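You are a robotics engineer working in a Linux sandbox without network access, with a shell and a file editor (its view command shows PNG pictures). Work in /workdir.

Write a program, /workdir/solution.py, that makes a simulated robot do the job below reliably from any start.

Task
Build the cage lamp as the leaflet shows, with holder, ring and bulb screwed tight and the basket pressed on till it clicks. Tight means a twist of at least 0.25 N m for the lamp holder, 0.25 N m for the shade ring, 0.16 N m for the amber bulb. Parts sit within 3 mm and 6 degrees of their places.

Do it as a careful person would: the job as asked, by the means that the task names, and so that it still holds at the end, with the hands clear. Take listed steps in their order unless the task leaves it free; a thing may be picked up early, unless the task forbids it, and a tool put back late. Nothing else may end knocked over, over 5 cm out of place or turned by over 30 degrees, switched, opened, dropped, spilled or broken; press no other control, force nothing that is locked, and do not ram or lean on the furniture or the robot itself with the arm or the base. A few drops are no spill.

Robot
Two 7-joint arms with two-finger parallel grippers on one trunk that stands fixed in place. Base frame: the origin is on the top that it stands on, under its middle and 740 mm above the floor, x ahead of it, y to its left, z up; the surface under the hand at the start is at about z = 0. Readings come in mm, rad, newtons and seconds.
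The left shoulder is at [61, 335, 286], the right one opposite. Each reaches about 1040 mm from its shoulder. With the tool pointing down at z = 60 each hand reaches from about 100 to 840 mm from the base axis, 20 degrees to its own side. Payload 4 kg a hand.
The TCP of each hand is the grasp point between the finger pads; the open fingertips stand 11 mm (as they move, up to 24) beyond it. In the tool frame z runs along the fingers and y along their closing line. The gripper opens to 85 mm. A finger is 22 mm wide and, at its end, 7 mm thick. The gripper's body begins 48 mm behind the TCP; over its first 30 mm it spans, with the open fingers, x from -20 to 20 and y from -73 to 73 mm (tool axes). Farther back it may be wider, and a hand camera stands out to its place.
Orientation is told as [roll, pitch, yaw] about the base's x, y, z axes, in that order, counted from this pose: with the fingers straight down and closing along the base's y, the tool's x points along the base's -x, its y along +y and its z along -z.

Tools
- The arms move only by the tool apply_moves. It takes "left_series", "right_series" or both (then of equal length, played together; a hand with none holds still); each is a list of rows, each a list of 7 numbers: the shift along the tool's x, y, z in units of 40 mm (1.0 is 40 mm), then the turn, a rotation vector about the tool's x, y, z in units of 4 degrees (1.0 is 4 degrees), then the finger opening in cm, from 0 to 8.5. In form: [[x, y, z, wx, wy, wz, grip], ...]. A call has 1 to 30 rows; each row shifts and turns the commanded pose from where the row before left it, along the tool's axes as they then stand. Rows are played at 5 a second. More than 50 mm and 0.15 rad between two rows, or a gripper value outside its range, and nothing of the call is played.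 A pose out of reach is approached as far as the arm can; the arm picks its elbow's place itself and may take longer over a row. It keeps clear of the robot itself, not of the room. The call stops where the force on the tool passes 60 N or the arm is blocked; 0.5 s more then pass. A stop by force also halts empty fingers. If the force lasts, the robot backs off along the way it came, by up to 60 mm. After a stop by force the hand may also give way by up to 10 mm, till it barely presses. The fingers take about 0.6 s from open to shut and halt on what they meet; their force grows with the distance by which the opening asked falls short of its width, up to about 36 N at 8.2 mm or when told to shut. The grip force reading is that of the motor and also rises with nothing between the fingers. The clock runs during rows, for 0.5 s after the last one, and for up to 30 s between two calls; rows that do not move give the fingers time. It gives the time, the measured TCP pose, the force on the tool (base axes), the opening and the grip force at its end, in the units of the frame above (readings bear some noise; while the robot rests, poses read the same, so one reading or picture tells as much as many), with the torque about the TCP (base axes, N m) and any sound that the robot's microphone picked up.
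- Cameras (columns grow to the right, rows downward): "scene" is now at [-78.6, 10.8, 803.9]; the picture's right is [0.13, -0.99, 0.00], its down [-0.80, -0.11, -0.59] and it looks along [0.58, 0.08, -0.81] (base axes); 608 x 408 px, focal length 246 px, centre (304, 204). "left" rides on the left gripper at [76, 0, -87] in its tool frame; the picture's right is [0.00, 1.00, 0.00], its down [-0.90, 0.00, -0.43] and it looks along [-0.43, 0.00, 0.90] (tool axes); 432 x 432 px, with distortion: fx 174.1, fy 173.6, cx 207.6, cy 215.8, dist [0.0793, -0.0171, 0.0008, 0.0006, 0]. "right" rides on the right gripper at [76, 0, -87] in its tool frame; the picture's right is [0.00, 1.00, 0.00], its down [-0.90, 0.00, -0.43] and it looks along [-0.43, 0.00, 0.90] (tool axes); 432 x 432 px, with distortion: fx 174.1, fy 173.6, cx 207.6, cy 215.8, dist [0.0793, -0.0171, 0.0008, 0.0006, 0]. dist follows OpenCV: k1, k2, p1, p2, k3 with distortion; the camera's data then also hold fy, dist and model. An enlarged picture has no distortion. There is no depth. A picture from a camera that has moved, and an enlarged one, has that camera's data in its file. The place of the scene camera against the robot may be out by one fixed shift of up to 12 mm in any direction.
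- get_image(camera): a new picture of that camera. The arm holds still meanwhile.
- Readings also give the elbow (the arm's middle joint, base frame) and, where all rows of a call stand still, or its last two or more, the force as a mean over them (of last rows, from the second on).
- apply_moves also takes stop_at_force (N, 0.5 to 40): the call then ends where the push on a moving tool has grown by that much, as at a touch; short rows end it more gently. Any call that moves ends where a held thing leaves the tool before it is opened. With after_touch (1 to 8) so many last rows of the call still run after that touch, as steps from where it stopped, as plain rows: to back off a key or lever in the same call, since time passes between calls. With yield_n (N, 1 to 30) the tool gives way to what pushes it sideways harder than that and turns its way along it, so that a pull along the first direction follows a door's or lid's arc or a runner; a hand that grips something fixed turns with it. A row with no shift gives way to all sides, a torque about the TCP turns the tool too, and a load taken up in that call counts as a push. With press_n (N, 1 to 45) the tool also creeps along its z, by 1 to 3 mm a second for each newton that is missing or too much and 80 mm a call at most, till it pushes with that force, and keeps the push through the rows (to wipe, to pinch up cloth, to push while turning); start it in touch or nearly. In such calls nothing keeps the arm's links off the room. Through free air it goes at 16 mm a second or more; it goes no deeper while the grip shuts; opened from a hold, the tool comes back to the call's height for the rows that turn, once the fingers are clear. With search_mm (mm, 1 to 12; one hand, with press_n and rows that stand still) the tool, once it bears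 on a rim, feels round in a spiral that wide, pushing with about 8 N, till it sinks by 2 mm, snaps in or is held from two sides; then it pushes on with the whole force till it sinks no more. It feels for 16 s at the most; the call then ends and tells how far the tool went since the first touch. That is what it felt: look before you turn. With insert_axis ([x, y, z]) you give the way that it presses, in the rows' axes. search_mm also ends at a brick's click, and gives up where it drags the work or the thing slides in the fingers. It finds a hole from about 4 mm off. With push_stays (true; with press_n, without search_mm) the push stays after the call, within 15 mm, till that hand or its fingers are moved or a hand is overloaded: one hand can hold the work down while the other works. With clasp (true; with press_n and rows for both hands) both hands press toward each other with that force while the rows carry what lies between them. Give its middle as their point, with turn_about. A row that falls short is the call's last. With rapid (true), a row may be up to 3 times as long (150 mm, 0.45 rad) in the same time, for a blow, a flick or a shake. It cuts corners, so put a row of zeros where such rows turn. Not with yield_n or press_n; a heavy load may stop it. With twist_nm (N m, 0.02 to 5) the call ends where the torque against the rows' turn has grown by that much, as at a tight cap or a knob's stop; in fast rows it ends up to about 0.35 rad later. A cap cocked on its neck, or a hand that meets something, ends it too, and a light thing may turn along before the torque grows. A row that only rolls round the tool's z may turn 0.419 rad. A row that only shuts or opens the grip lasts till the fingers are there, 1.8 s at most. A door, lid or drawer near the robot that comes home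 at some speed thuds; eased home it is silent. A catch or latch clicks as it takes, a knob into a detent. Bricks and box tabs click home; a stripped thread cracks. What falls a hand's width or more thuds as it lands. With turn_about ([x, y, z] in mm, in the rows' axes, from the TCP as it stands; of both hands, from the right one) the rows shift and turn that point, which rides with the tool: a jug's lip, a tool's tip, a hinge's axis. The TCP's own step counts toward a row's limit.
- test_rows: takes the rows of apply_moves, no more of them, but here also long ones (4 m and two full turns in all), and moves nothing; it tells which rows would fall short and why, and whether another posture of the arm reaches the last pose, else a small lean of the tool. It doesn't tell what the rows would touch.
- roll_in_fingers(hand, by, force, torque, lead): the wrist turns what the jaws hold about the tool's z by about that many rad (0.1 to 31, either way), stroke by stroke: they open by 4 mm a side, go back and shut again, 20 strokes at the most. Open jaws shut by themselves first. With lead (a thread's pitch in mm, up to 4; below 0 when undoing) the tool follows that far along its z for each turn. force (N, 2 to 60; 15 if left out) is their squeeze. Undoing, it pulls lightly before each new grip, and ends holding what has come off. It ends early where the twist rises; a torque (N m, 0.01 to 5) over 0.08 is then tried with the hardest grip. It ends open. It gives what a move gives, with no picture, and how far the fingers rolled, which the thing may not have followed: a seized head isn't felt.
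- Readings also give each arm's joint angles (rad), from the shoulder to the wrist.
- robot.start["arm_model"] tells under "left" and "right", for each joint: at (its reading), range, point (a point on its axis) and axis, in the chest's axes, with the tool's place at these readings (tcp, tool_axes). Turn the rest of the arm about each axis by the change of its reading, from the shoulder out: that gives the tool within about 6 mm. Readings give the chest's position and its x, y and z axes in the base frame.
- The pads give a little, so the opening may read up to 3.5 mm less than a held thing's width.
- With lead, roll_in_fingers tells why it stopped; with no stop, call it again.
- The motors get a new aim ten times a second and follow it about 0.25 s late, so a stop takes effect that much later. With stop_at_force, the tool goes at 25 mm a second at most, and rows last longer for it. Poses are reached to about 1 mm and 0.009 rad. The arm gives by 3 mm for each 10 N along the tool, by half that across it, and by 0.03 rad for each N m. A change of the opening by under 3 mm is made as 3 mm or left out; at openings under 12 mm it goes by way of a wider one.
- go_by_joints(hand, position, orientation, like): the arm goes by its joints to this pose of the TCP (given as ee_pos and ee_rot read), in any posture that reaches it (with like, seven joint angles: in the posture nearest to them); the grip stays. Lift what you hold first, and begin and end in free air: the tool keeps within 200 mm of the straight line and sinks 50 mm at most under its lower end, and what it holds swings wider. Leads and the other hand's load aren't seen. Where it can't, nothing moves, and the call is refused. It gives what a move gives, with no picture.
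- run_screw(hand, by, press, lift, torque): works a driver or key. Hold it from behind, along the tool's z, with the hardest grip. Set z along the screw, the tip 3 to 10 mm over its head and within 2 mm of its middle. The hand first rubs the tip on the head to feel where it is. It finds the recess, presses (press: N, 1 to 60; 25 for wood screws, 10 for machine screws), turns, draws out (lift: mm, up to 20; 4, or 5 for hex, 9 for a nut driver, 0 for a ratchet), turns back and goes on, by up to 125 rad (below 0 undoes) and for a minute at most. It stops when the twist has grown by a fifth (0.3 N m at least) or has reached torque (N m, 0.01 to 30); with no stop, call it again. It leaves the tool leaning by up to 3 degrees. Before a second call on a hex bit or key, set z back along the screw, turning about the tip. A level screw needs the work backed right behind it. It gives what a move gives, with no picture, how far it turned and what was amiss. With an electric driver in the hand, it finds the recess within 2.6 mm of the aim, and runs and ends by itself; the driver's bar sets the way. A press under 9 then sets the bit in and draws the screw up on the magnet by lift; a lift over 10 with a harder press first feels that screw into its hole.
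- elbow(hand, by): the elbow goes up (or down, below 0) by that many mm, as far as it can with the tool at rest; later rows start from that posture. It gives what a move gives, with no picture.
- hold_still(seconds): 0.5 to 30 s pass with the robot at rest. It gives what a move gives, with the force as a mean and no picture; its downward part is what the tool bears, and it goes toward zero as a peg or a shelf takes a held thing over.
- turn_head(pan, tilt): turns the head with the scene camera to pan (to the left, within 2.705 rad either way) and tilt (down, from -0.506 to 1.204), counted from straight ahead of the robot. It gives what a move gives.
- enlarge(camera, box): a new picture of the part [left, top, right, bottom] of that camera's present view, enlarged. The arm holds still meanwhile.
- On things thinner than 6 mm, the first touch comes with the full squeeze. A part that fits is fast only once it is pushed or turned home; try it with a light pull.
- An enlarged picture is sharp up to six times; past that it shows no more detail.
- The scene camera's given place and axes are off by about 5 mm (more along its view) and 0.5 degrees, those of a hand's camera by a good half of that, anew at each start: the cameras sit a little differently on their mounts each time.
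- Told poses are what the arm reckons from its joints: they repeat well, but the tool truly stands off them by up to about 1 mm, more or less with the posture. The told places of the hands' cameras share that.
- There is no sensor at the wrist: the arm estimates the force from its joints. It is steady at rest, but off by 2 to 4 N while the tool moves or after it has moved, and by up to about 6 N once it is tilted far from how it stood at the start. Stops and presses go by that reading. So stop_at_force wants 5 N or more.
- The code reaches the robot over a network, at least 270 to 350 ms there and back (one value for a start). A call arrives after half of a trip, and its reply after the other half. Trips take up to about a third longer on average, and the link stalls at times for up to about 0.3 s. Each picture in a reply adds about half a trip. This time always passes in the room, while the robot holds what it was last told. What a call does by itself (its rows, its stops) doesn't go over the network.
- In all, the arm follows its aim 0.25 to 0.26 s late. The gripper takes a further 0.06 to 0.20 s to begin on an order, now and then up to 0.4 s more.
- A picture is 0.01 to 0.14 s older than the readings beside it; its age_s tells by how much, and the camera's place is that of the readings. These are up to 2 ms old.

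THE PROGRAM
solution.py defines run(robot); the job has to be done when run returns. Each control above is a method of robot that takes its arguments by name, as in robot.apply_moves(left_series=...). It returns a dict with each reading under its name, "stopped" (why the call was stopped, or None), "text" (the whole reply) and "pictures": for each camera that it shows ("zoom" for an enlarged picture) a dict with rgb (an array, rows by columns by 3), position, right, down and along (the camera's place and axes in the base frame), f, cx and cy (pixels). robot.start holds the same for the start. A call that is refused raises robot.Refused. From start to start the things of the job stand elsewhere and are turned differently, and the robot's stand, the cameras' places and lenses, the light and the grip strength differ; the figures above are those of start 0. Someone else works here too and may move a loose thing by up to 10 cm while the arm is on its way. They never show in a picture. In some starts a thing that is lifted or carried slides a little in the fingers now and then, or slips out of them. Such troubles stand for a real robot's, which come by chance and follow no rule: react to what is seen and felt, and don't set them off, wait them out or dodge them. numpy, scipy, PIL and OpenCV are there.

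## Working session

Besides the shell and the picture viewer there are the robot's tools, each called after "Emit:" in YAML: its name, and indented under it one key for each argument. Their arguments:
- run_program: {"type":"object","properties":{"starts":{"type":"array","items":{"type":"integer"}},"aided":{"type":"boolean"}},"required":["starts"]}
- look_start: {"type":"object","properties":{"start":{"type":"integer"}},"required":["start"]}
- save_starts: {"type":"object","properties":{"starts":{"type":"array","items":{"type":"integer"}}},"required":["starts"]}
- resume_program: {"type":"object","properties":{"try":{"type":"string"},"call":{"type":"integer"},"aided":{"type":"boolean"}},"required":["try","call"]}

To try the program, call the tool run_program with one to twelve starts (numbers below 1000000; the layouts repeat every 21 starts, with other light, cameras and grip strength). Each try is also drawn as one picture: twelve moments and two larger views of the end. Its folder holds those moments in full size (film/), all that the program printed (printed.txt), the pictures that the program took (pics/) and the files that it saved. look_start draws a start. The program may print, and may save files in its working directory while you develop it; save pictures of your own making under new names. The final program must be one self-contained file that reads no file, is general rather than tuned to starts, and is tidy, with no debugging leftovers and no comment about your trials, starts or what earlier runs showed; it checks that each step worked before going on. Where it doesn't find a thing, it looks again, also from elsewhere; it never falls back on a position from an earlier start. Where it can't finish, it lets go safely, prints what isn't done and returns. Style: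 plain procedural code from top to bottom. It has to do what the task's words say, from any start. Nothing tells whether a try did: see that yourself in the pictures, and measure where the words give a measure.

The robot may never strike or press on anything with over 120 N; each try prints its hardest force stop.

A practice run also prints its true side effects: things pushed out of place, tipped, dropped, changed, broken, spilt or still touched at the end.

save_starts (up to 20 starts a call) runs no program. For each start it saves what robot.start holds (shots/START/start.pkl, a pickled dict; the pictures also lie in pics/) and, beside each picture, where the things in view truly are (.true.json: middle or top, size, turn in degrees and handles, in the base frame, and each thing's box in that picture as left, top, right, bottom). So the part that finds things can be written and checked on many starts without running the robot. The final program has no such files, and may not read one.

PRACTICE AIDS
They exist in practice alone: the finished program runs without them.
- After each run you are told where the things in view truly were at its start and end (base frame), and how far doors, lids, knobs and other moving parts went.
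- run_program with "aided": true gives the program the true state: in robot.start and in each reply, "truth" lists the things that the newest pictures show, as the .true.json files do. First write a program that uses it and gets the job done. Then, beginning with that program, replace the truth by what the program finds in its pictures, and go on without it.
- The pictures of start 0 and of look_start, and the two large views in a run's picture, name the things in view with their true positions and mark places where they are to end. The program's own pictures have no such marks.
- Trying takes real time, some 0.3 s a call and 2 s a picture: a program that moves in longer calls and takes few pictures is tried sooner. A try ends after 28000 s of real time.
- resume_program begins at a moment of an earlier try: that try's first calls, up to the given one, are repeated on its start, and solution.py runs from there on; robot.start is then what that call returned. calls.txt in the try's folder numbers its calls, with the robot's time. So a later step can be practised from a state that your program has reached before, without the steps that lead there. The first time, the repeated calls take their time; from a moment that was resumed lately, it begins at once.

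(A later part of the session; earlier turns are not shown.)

```bash
cd /workdir; wc -l dev/p?.py; cat mk.sh; cat dev/p4.py
```

```text
  248 dev/p1.py
  444 dev/p2.py
  416 dev/p3.py
  613 dev/p4.py
 1721 total
#!/bin/bash
# mk.sh [extra dev files]
cd /workdir; (cat dev/p1.py; echo; echo; cat dev/p2.py; echo; echo; cat dev/p3.py; echo; echo; cat dev/p4.py; for f in "$@"; do cat dev/$f.py; done) > solution.py; python3 -m py_compile solution.py && wc -l solution.py
# ---------------------------------------------------------------- knowing where things are

def note(name, pose):
    """Keep a thing's pose, and with a board's those of the pegs or the nest on it."""
    W["poses"][name] = pose
    fittings = {"stem board": {"1 peg": 80, "2 peg": 10, "3 peg": -70}, "bulb board": {"nest": 70}}
    for fitting, x in fittings.get(name, {}).items():
        W["poses"][fitting] = place(pose, (x, -115, BOARD_TOP)), np.eye(3)


def remoteness(name, point):
    """How much less a find counts for lying far from where the thing was last, or else from the boards."""
    if name in W["last"]:
        return 0.4 * ramp(np.linalg.norm(point - W["last"][name]), 120, 450)
    boards = [distance(other, pose, point) for other, pose in W["poses"].items() if kind(other) == "board"]
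    return 0.4 * ramp(min(boards, default=0), 100, 400)


def find(view, name, centre, reach):
    """The likeliest place of a thing in a wide picture as (match, pose), but none where it proved not to be."""
    found = [(value - remoteness(name, pose[0]), pose) for (value, pose), *_ in search(view, name, centre, reach, 5)
             if all(np.linalg.norm(middle(name, pose) - point) > 30 for point in W["not at"].get(name, ()))]
    return max(found, key=lambda f: f[0], default=(0.0, None))


def find_large(view, name):
    """The places of the base, the leaflet or the boards in the head's picture, best first."""
    found = [nudge(view, name, poses[0][1], 10) for poses in search(view, name, MIDDLE, 560, 12)]
    found = [pose for value, pose in sorted(found, key=lambda f: -f[0]) if value > 0.3]
    if not found:
        raise Trouble(f"the {name} is not to be seen")
    return found


def survey_table():
    """Find the base, the leaflet, the boards and the parts in the head's picture."""
    view = scene_view()
    lamp = find_large(view, "lamp")[0]
    note("lamp", with_screws(view, lamp) or lamp)
    note("leaflet", find_large(view, "leaflet")[0])
    first, *others = find_large(view, "board")
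    boards = [first] + [pose for pose in others if np.linalg.norm(pose[0] - first[0]) > 240][:1]
    for name, pose in zip(("stem board", "bulb board"), sorted(boards, key=lambda pose: pose[0][1])):
        note(name, pose)
    for name in ("crown", "basket", "holder", "bulb", "ring", "cup", "stem"):
        value, pose = find(view, name, MIDDLE, 560)
        if value > 0.3:
            note(name, pose)


def seek(name):
    """Look all over for a thing whose place is not known: from the head, then with the hands."""
    park()
    value, pose = find(scene_view(), name, MIDDLE, 560)
    points = [np.array([x, y, 0.0]) for x in (550, 300, 800) for y in (-300, 0, 300)]
    points.sort(key=lambda point: np.linalg.norm(point - W["last"].get(name, point)))
    for point in points:
        hand, view_pose = plan_look(point, 400) if value < 0.4 else (None, None)
        if hand:
            travel(hand, view_pose)
            value, pose = find(hand_view(hand), name, point, 260)
    if value < 0.4:
        W["not at"][name] = []
        raise Trouble(f"the {name} is nowhere to be seen")
    note(name, pose)


def update_neighbours(view, name):
    """Set right the poses of the things around a part, as far as a wide picture shows them."""
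    for other, pose in list(W["poses"].items()):
        if other in (name, "leaflet", "nest") or kind(other) == "peg":
            continue
        if distance(other, pose, middle(name, W["poses"][name])) > 150:
            continue
        points = place(pose, template(other, local(pose, view["eye"][0]))[0])
        if sample(view["clear"], project(view, points)).mean() > 0.5:
            value, better = nudge(view, other, pose, 10)
            if value < 0.25 and other in STEPS:
                value, better = find(view, other, pose[0], 130)
            if value > 0.4 and other != "lamp":
                note(other, better)


def locate(hand, name):
    """Measure a loose part from where the hand is, also if it lies on something; tells whether it was found."""
    wide, known = hand_view(hand), W["poses"][name]
    update_neighbours(wide, name)
    centre, best = middle(name, known), (0.0, None)
    for aloft in (False, True):
        heights = np.arange(40, lamp_top() + 70, 25) if aloft else ()
        finds = [pose for (value, pose), *_ in search(wide, name, centre, 150, 3, heights) if value > 0.25]
        for guess in finds[:2] if aloft else [known] + finds:
            if best[0] < (0.8 if aloft else 0.95):
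                close = hand_view(hand, middle(name, guess), W["shapes"][name]["size"] * 1.15 + 10)
                quality, pose = measure(close, name, guess, aloft)
                best = max(best, (quality - 0.12 * aloft, pose), key=lambda result: result[0])
        if best[0] > 0.8:
            break
    if best[0] > 0.68:
        note(name, best[1])
        W["last"][name] = middle(name, best[1])
    return best[0] > 0.68


def look_over(name):
    """Measure a part from above, from up to three sides; if it is not there, forget that place."""
    point, tried = middle(name, W["poses"][name]), []
    for away in (250, 300, 350):
        hand, pose = plan_look(point, away, tried)
        if hand:
            tried.append(pose)
            grip(hand, 70)
            travel(hand, pose)
            if locate(hand, name):
                return True
    W["not at"].setdefault(name, []).append(point)
    W["last"].setdefault(name, point)
    del W["poses"][name]
    return False


def lamp_view(hand, point, half, cover):
    """A picture in which a part, given as its name and pose, is marked as hiding the lamp."""
    view = hand_view(hand, point, half)
    for loop in W["shapes"][cover[0]]["loops"] if cover else ():
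        if loop[:, 0].max() < 60:
            hide(view, rim_points(*cover, loop + [1.5, 0]))
    return view


def locate_lamp(hand, cover=None, doubt=0.0):
    """Measure where the lamp stands, with so much doubt of its height; returns the picture and the pose seen in it."""
    size = W["shapes"]["lamp"]["corners"][:, 0].max() * 1.15 + 14
    for wider in (False, True):
        pose = W["poses"]["lamp"]
        if wider:
            value, found = find(lamp_view(hand, None, 0, cover), "lamp", pose[0], 150)
            pose = found[0] if found else pose[0], pose[1]
        view = lamp_view(hand, middle("lamp", pose), size, cover)
        share, pose = max((fit(view, "lamp", start, [4, 4, doubt, 0, 0, 0], reach=7)
                           for start in (pose, nudge(view, "lamp", pose, 14)[1])), key=lambda result: result[0])
        if share > 0.35:
            pose = with_screws(view, pose) or pose
            note("lamp", (pose[0] * [1, 1, 0], pose[1]))
            return view, pose
    raise Trouble("the lamp is not where it stood")


def calibrate(hand):
    """Find how the hand's camera sits on its mount, from views of the bare base from all around."""
    views, out = [], on_lamp(0)[0] - W["arm"][hand]["point"][1]
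    for step, (x, z) in enumerate([(0, 110), (70, 200), (-50, 130)] * 4):
        axes = about_z(np.arctan2(out[1], out[0]) + np.radians(30 + 60 * step)) @ DOWN_TOOL
        pose = on_lamp(42)[0] - axes @ [x, 0, z], axes
        if hand_gaps(pose[0][None], axes[None], hand_points(85))[0] < 20:
            continue
        try:
            travel(hand, pose)
        except Trouble:
            continue
        if hand not in W["table"]:
            hand_view(hand)
        before = on_lamp(0)[0]
        view, seen = locate_lamp(hand, doubt=5)
        if np.linalg.norm(on_lamp(0)[0] - before) > 14:
            views.clear()
        views.append((view["told"], local(view["eye"], seen[0] + 42 * UP)))
        if len(views) == 6:
            break

    def errors(x):
        misses = [local(compose(told, (x[:3], turn(x[3:6]))), np.r_[x[6:], 42]) - point for told, point in views]
        weighed = [miss - 0.7 * (miss @ unit(point)) * unit(point) for miss, (_, point) in zip(misses, views)]
        return np.r_[np.ravel(weighed) / 0.4, x[:3] / 3, x[3:6] / 0.005]

    x = least_squares(errors, np.r_[np.zeros(6), W["poses"]["lamp"][0][:2]], loss="soft_l1", f_scale=2).x
    W["mount"][hand] = x[:3], turn(x[3:6])
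    note("lamp", (np.r_[x[6:], 0], W["poses"]["lamp"][1]))


def see_in_hand(hand, name, held):
    """The pose in the hand of a part that is thought to be held like this; None if it isn't seen there."""
    now = tool(hand)
    expected = compose(now, held)
    view = hand_view(hand, middle(name, expected), W["shapes"][name]["size"] * 1.1 + 8)
    pads = place(now, UP * 15)
    spins = [turn(now[1][:, 1] * a) for a in np.radians([0, -8, 8, -16, 16, -25, 25])]
    poses = [(pads + spin @ (expected[0] - pads), spin @ expected[1]) for spin in spins]
    shifts = grid(np.zeros(3), 18, 1.5)[:, [0, 2, 1]] @ now[1].T
    table = scores(view, name, poses, shifts) - 0.004 * np.linalg.norm(shifts, axis=1)
    starts = [(poses[i][0] + shifts[table[i].argmax()], poses[i][1]) for i in np.argsort(-table.max(1))[:3]]
    sag = 0.02 if name == "crown" else 0
    results = [fit(view, name, expected, [2, 1.5, 0.7, 0.01, 0.015, sag], now[1])]
    results += [fit(view, name, start, [3, 1.5, 4, 0.01, 0.1, sag], now[1]) for start in [expected] + starts]
    values = np.array([share + 0.5 * scores(view, name, [pose], np.zeros((1, 3)))[0, 0] for share, pose in results])
    surprises = np.array([0.4 * angle_between(pose[1], expected[1]) for _, pose in results])
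    surprises[0] -= 0.08 * ramp(np.linalg.norm(middle(name, results[0][1]) - middle(name, expected)), 4.5, 2.5)
    credible = values > [0.38, 0.38, 0.55, 0.55, 0.55]
    return compose(inverse(now), results[np.argmax((values - surprises) * credible)][1]) if credible.any() else None


# ---------------------------------------------------------------- handling

def approach(name, shunned):
    """Bring a hand to stand just behind a grip on a part that it has measured from there; returns the plan."""
    measured, seen_by = False, None
    for _ in range(12):
        if name not in W["poses"]:
            seek(name)
            measured, seen_by = look_over(name), None
            continue
        plan = plan_take(name, GRIPS[name], shunned)
        if not measured and (not plan or plan[1][1][2, 2] > -0.9):
            measured = look_over(name)
            continue
        for spare in SPARE_GRIPS.get(name, ()):
            plan = plan or plan_take(name, spare, shunned)
        if not plan:
            break
        hand, (position, axes), wide = plan[:3]
        hover = position - BACK * axes[:, 2], axes
        grip(hand, wide)
        if seen_by == hand and is_near(hover, tool(hand), 35, 0.3):
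            line(hand, *hover)
            W["not at"][name] = []
            return plan
        travel(hand, hover)
        measured = locate(hand, name)
        seen_by = hand if measured else None
        if not measured:
            shunned.append(plan[1])
            measured = look_over(name)
    raise Trouble(f"no way was found to take the {name}")


def close_on(name, hand, pose, wide, width, held):
    """Move the open fingers in from just behind a grip, and shut them on the part."""
    line(hand, pose[0] - 45 * pose[1][:, 2])
    feel(hand, pose[0])
    short = np.linalg.norm(tool(hand)[0] - pose[0])
    held = see_in_hand(hand, name, compose(inverse(tool(hand)), compose(pose, held)))
    if short > 4 or held is None:
        W["shunned"][name].append(pose)
        raise Trouble(f"the fingers did not get around the {name}")
    grip(hand, 0)
    if abs(opening(hand) - width) > 3 or opening(hand) < 1.5:
        W["shunned"][name].append(pose)
        grip(hand, wide)
        raise Trouble(f"the fingers did not close on the {name} as they should")
    W["held"], W["width"] = (name, held), width
    del W["poses"][name]


def take(name):
    """Look at a part, take it, and lift it gently; returns the hand."""
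    hand, *plan = approach(name, W["shunned"].setdefault(name, []))
    close_on(name, hand, *plan)
    W["taken from"] = plan[:2]
    line(hand, W["aim"][hand][0] + 20 * UP, speed=14)
    line(hand, W["aim"][hand][0] + 40 * UP, speed=40)
    check_hold(hand)
    return hand


def hand_over(giver):
    """Pass a part that is held by its underside to the other hand, which takes it by its top; returns that hand."""
    travel(giver, plan_hand_over(giver, *W["held"]))
    (name, held), taker, parked = W["held"], HANDS[giver == "left"], W["parked"][giver]
    width, helds = GRIPS[name][0], [way[2] for way in holds(name, *GRIPS[name], leans=(0,))]
    W["held"], W["busy"], W["parked"][giver] = None, taker, joints(giver)
    W["poses"][name] = compose(tool(giver), held)
    try:
        for look in (True, True, False):
            options = rate([taker], name, width, helds, turns(name, W["poses"][name]))
            if not options:
                raise Trouble(f"the {taker} hand does not reach the {name} in the other")
            _, _, i, pose, wide = options[0]
            grip(taker, wide)
            travel(taker, (pose[0] - BACK * pose[1][:, 2], pose[1]))
            if look:
                view = hand_view(taker, middle(name, W["poses"][name]), 130)
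                seen = fit(view, name, W["poses"][name], [8, 8, 8, 0.2, 0.2, 0.2], reach=20)[1]
                W["poses"][name] = with_spokes(view, name, seen)
        close_on(name, taker, pose, wide, width, helds[i])
    finally:
        keeper, other = (taker, giver) if W["held"] else (giver, taker)
        kept = W["held"] or (name, held)
        W["held"], W["busy"], W["parked"][giver] = None, other, parked
        W["poses"][name] = compose(tool(keeper), kept[1])
        grip(other, max(opening(other) + 16, W["grip"][other]))
        back_off(other)
        park()
        W["held"], W["busy"] = kept, keeper
        del W["poses"][name]
    check_hold(taker)
    return taker


def check_hold(hand):
    """Look at how the part now sits in the fingers; tells whether that could be seen."""
    name, held = W["held"]
    seen = see_in_hand(hand, name, held)
    W["held"] = name, seen or held
    return seen is not None


def let_go(hand, width):
    """Open the fingers where the part rests, and draw them back."""
    name, held = W["held"]
    W["held"], W["poses"][name], W["last"][name] = None, compose(tool(hand), held), tool(hand)[0]
    grip(hand, width)
    back_off(hand)


def set_down(hand):
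    """Set what the hand holds on a free place."""
    pose, width = plan_rest(hand, *W["held"]) or W["taken from"]
    travel(hand, (pose[0] + 50 * UP, pose[1]))
    feel(hand, pose[0] - 12 * UP, 5)
    let_go(hand, width)


def underside(hand):
    return place(tool(hand), W["held"][1][0])[2]


def over_lamp(hand, height):
    """The tool's pose that has the held part upright over the lamp at a height, turned as little as can be."""
    name, held = W["held"]
    now = compose(W["aim"][hand], held)
    if name in SPOKES:
        target = min(turns(name, goal_on_lamp(name, height)), key=lambda pose: angle_between(pose[1], now[1]))
    else:
        target = on_lamp(height)[0], Rot.align_vectors([UP], [now[1][:, 2]])[0].as_matrix() @ now[1]
    return compose(target, inverse(held))


def put_on(hand):
    """Lower the held part onto the lamp till it rests where it should; returns the opening that frees it there.

    Returns None if the part cannot go on as it is held.
    """
    name, held = W["held"]
    (entry, rest, _), top, lean = STEPS[name], clear_height(), np.degrees(np.arccos(-held[1][2, 2]))
    if not may_go_on(name, W["width"], lean):
        return None
    blind, lifted = lean > 65, False
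    if blind:  # leaning so far, the hand will hide the lamp from its own camera
        go_over_lamp([top + 70], hands=[hand])
        locate_lamp(hand, (name, compose(tool(hand), held)))
    options = rate_on_lamp([hand], name, [held])
    if not options:
        return None
    _, _, _, pose, width = options[0]
    travel(hand, (pose[0] + UP * (top - rest), pose[1]))
    for aside in np.array([(0, 0, 0)] * 3 + [(1.3, 0, 0), (-1.3, 0, 0), (0, 1.3, 0), (0, -1.3, 0)]):
        if not check_hold(hand) and lifted:
            break
        try:
            view = blind or locate_lamp(hand, (name, compose(tool(hand), W["held"][1])))[0]
        except Trouble:
            if lifted and feel(hand, W["aim"][hand][0] - UP * (top - rest + 10)):
                return width  # the part had caught, and the lamp had come up with it
            raise
        if name == "basket":
            W["spokes"] = W["poses"]["lamp"][1].T @ with_spokes(view, "crown", on_lamp(STEPS["crown"][2]))[1]
        hover = over_lamp(hand, top)
        if np.linalg.norm(hover[0] - W["aim"][hand][0]) > 15:
            travel(hand, hover)
            continue
        line(hand, hover[0] + aside, hover[1])
        line(hand, over_lamp(hand, entry + 5)[0] + aside, speed=40)
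        if feel(hand, over_lamp(hand, rest - 8)[0] + aside) and abs(underside(hand) - rest) < 3.3:
            return width
        line(hand, W["aim"][hand][0] + UP * (top - underside(hand)), speed=25)
        lifted = True
    raise Trouble(f"the {name} would not go on")


def see_on_lamp(hand, name, height):
    """Whether the hand's camera sees a part upright on the lamp at about a height."""
    locate_lamp(hand, (name, on_lamp(height)))
    part, below = W["shapes"][name], moved(W["shapes"]["lamp"]["outlines"], -height)
    both = make_shape(below + part["outlines"], [])
    W["shapes"]["seated"] = dict(part, skin=both["skin"], paint=both["paint"])
    view = hand_view(hand, middle(name, on_lamp(height)), part["size"] * 1.15 + 10)
    share, pose = fit(view, "seated", on_lamp(height), [1, 1, 3, 0.04, 0.04, 0], reach=7)
    enough = 0.32 if name in ("stem", "ring") else 0.45  # brass mirrors the black around it and shows few edges
    return share > enough and abs(pose[0][2] - height - 1) < 4.5 and tilt(pose) < 0.1


def is_on_lamp(name, height):
    """Look whether a part is on the lamp at about a height: from where the hand is, then from other sides."""
    for spin in (0.0, 2.1, 2.1):
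        hand = W["busy"]
        if spin or not hand or tool(hand)[1][2, 2] > -0.9:
            hand = go_over_lamp([height + 2 * W["shapes"][name]["middle"][2] + 70], spin)
        if see_on_lamp(hand, name, height):
            return True
    return False


def roll_room(hand):
    """How far the wrist can still roll clockwise, and back."""
    axes, frame = [values[0] for values in chain(hand, joints(hand))[1::2]]
    q = joints(hand)[6] * np.sign(axes[6] @ frame[:, 2])
    return 2.9 - q, 2.9 + q


def roll(hand, angle, sink=0.0, pause=0, **options):
    """Roll the tool clockwise about its z while it sinks, then rest for some rows; what it grips counts as turned."""
    (position, axes), before = W["aim"][hand], tool(hand)
    count = max(int(np.ceil(abs(angle) / (0.3 if angle > 0 else 0.4))), 1)
    shares = np.r_[np.arange(1, count + 1) / count, np.ones(pause)]
    reply = play(hand, [(position - UP * sink * s, axes @ about_z(angle * s)) for s in shares], **options)
    if W["grip"][hand] == 0:
        W["turned"] += (heading(compose(inverse(before), tool(hand))) + 0.5) % (2 * np.pi) - 0.5
    return reply


def tighten(hand, name):
    """Turn the part on in small steps, with the lamp pressed onto the top; tells whether it became tight.

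    The twist is felt at rest after each step. One reading is too rough to go by, so their excess is summed up.
    """
    seat, _, wanted, proof = THREADS[name]
    line(hand, W["aim"][hand][0] - 4 * UP, speed=15)
    felt, excess = [], 0.0
    while len(felt) < 60 and roll_room(hand)[0] > 0.05:
        felt.append(roll(hand, 0.03, pause=2)[hand + "_moment"][2])
        excess = max(excess + felt[-1] - np.clip(np.mean(felt[:8]), 0, 0.12) - wanted, 0)
        if excess > proof and W["turned"] > 2 * np.pi * seat + 0.06:
            return True
    return False


def screw_height(name, more=0.0):
    """The height of a screwed part's underside, as far as it has been turned and so much more."""
    return np.interp(W["turned"] + more, [0, 2 * np.pi * THREADS[name][0]], STEPS[name][1:])


def screw(name):
    """Turn a part that rests on its thread home, stroke by stroke, and tighten it."""
    width, (seat, tips, _, _), facet = GRIPS[name][0], THREADS[name], np.pi / 6
    height = tips + finger_reach(width)
    hand = go_over_lamp([height + 70, height])
    grip(hand, width + 20)
    locate_lamp(hand, (name, on_lamp(screw_height(name))))
    position = on_lamp(height)[0]
    line(hand, position + 70 * UP)
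    line(hand, position + 40 * UP)
    if feel(hand, position) and tool(hand)[0][2] > height + 2:
        raise Trouble(f"the fingers did not get around the {name} on the lamp")
    for _ in range(12):
        grip(hand, width + 10)
        W["aim"][hand] = tool(hand)
        line(hand, position, about_z(heading(compose(tool(hand), (0 * UP, DOWN_TOOL)))) @ DOWN_TOOL)
        roll(hand, -(roll_room(hand)[1] // facet) * facet)
        grip(hand, 0)
        if abs(opening(hand) - width) > 4:
            raise Trouble(f"the fingers did not close on the {name} on the lamp")
        line(hand, position - 4 * UP)
        room, free = roll_room(hand)[0], 2 * np.pi * seat - 0.6 - W["turned"]
        last = 0 <= free < room - 1.5
        angle = free if last else min(room - 0.4, free - 0.2 if free > 0 else room - 1.5)
        stopped = roll(hand, angle, screw_height(name) - screw_height(name, angle), twist_nm=0.4)["stopped"]
        tight = (stopped or last) and tighten(hand, name)
        grip(hand, width + 10)
        line(hand, position)
        if tight:
            return back_off(hand)
    raise Trouble(f"the {name} turns without getting tight")


def press_home(hand):
    """Press the basket down till it clicks."""
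    position, axes = W["aim"][hand]
    for depth in range(4, 32, 3):
        reply = play(hand, [(position - depth * UP, axes)])
        if "snap" in reply.get("heard", "") or "click" in reply.get("heard", ""):
            return line(hand, position - 2 * UP)
        if reply["stopped"] or reply[hand + "_wrist_force"][2] > 38:
            break
    line(hand, position)
    raise Trouble("the basket did not click")


def add_to_lamp(name):
    """Count a part that is in its place as a piece of the lamp."""
    lamp, part, height = W["shapes"]["lamp"], W["shapes"][name], STEPS[name][2]
    W["shapes"]["lamp"] = make_shape(lamp["outlines"] + moved(part["outlines"], height),
                                     lamp["wires"] + [np.add(wire, [0, height]) for wire in part["wires"]])
    W["poses"].pop(name, None)


def begin(robot):
    """Take in the robot's make, and take both hands up and aside."""
    start = robot.start
    W.update({"robot": robot, "now": start, "held": None, "busy": None, "poses": {}, "table": {}, "not at": {},
              "last": {}, "shunned": {}, "turned": 0.0, "spokes": about_z(0.07), "arm": {}, "aim": {}, "grip": {},
              "lens": {}, "parked": {}})
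    W["shapes"] = {name: make_shape(outlines, [SPOKES[name]] if name in SPOKES else [])
                   for name, outlines in PROFILES.items()}
    W["mount"] = {camera: (np.zeros(3), np.eye(3)) for camera in HANDS + ("scene",)}
    for hand in HANDS:
        arm = {key: np.array(value, float) for key, value in start["arm_model"][hand].items()}
        W["arm"][hand] = dict(arm, axis=unit(arm["axis"]), chest=np.array(start["chest position"], float))
        W["aim"][hand], W["grip"][hand] = tool(hand), 85.0
        view = make_view(hand, start["pictures"][hand])
        W["lens"][hand] = dict(f=view["f"], centre=view["centre"], dist=start["pictures"][hand]["dist"],
                               pose=compose(inverse(tool(hand)), view["told"]))
        W["parked"][hand] = postures(hand, *[part[None] for part in parking_pose(hand)])[0][0]


def clear_view():
    for hand in HANDS:
        line(hand, np.r_[W["aim"][hand][0][:2], 390.0])
        swing(hand, W["parked"][hand], parking_pose(hand))
    call("turn_head", pan=0.0, tilt=0.95)


def build(name):
    """Take a part and put it on; if it cannot go on as it is held, set it down better and take it again."""
    for _ in range(5):
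        hand = take(name)
        if W["held"][1][1][2, 2] > 0.9:
            hand = hand_over(hand)
        width = put_on(hand)
        if width:
            if name == "basket":
                press_home(hand)
            return let_go(hand, width)
        set_down(hand)
    raise Trouble(f"the {name} could not be turned the right way up")


def get_clear():
    """Set down what is held; or, if the fingers are at something, open them and draw back."""
    hand = W["busy"]
    if hand:
        W["aim"][hand] = position, axes = tool(hand)
        if W["held"]:
            line(hand, position + UP * np.clip(clear_height() - underside(hand), 0, 50), speed=25)
            set_down(hand)
        elif hand_gaps(position[None], axes[None], hand_points(max(opening(hand), 10)))[0] < 25:
            grip(hand, max(opening(hand) + 10, W["grip"][hand]))
            back_off(hand)


def bulb_on_edge(doubt):
    """Whether the bulb, its place known to within so many mm, may be lying on the edge of a board."""
    boards = [pose for other, pose in W["poses"].items() if kind(other) == "board" and "bulb" in W["poses"]]
    return any(abs(past_edge(board, middle("bulb", W["poses"]["bulb"])) + 5) < 14 + doubt for board in boards)


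def secure_bulb():
    """Lay the bulb on a safe place if it might roll off a board when something on that board is touched."""
    for attempt in range(4):
        try:
            if attempt:
                get_clear()
            if bulb_on_edge(22) and look_over("bulb") and bulb_on_edge(0):
                set_down(take("bulb"))
            return
        except Trouble as trouble:
            print(f"Trying again, as {trouble}.")


def mount(name):
    """Bring a part to its place on the lamp, trying again when something goes wrong."""
    placed = False
    for attempt in range(10):
        try:
            if attempt:
                get_clear()
            if not placed:
                build(name)
                placed, W["turned"] = True, 0.0
            if not is_on_lamp(name, screw_height(name) if name in THREADS else STEPS[name][2]) and not W["turned"]:
                placed = False
                W["poses"].pop(name, None)
                raise Trouble(f"the {name} is not on the lamp")
            if name in THREADS:
                screw(name)
                if not is_on_lamp(name, STEPS[name][2]):
                    raise Trouble(f"the {name} is not screwed home")
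            return add_to_lamp(name)
        except Trouble as trouble:
            print(f"Trying again, as {trouble}.")
    raise Trouble(f"the {name} could not be mounted")


def run(robot):
    begin(robot)
    left = list(STEPS)
    try:
        clear_view()
        survey_table()
        for hand in HANDS:
            calibrate(hand)
        secure_bulb()
        while left:
            mount(left[0])
            left.pop(0)
        print("The lamp is built.")
    except Trouble as trouble:
        print(f"Stopped, as {trouble}. Not mounted: {', '.join(left)}.")
    for _ in range(3):
        try:
            get_clear()
            return park()
        except Trouble as trouble:
            print(f"The hand is not clear yet, as {trouble}.")
```

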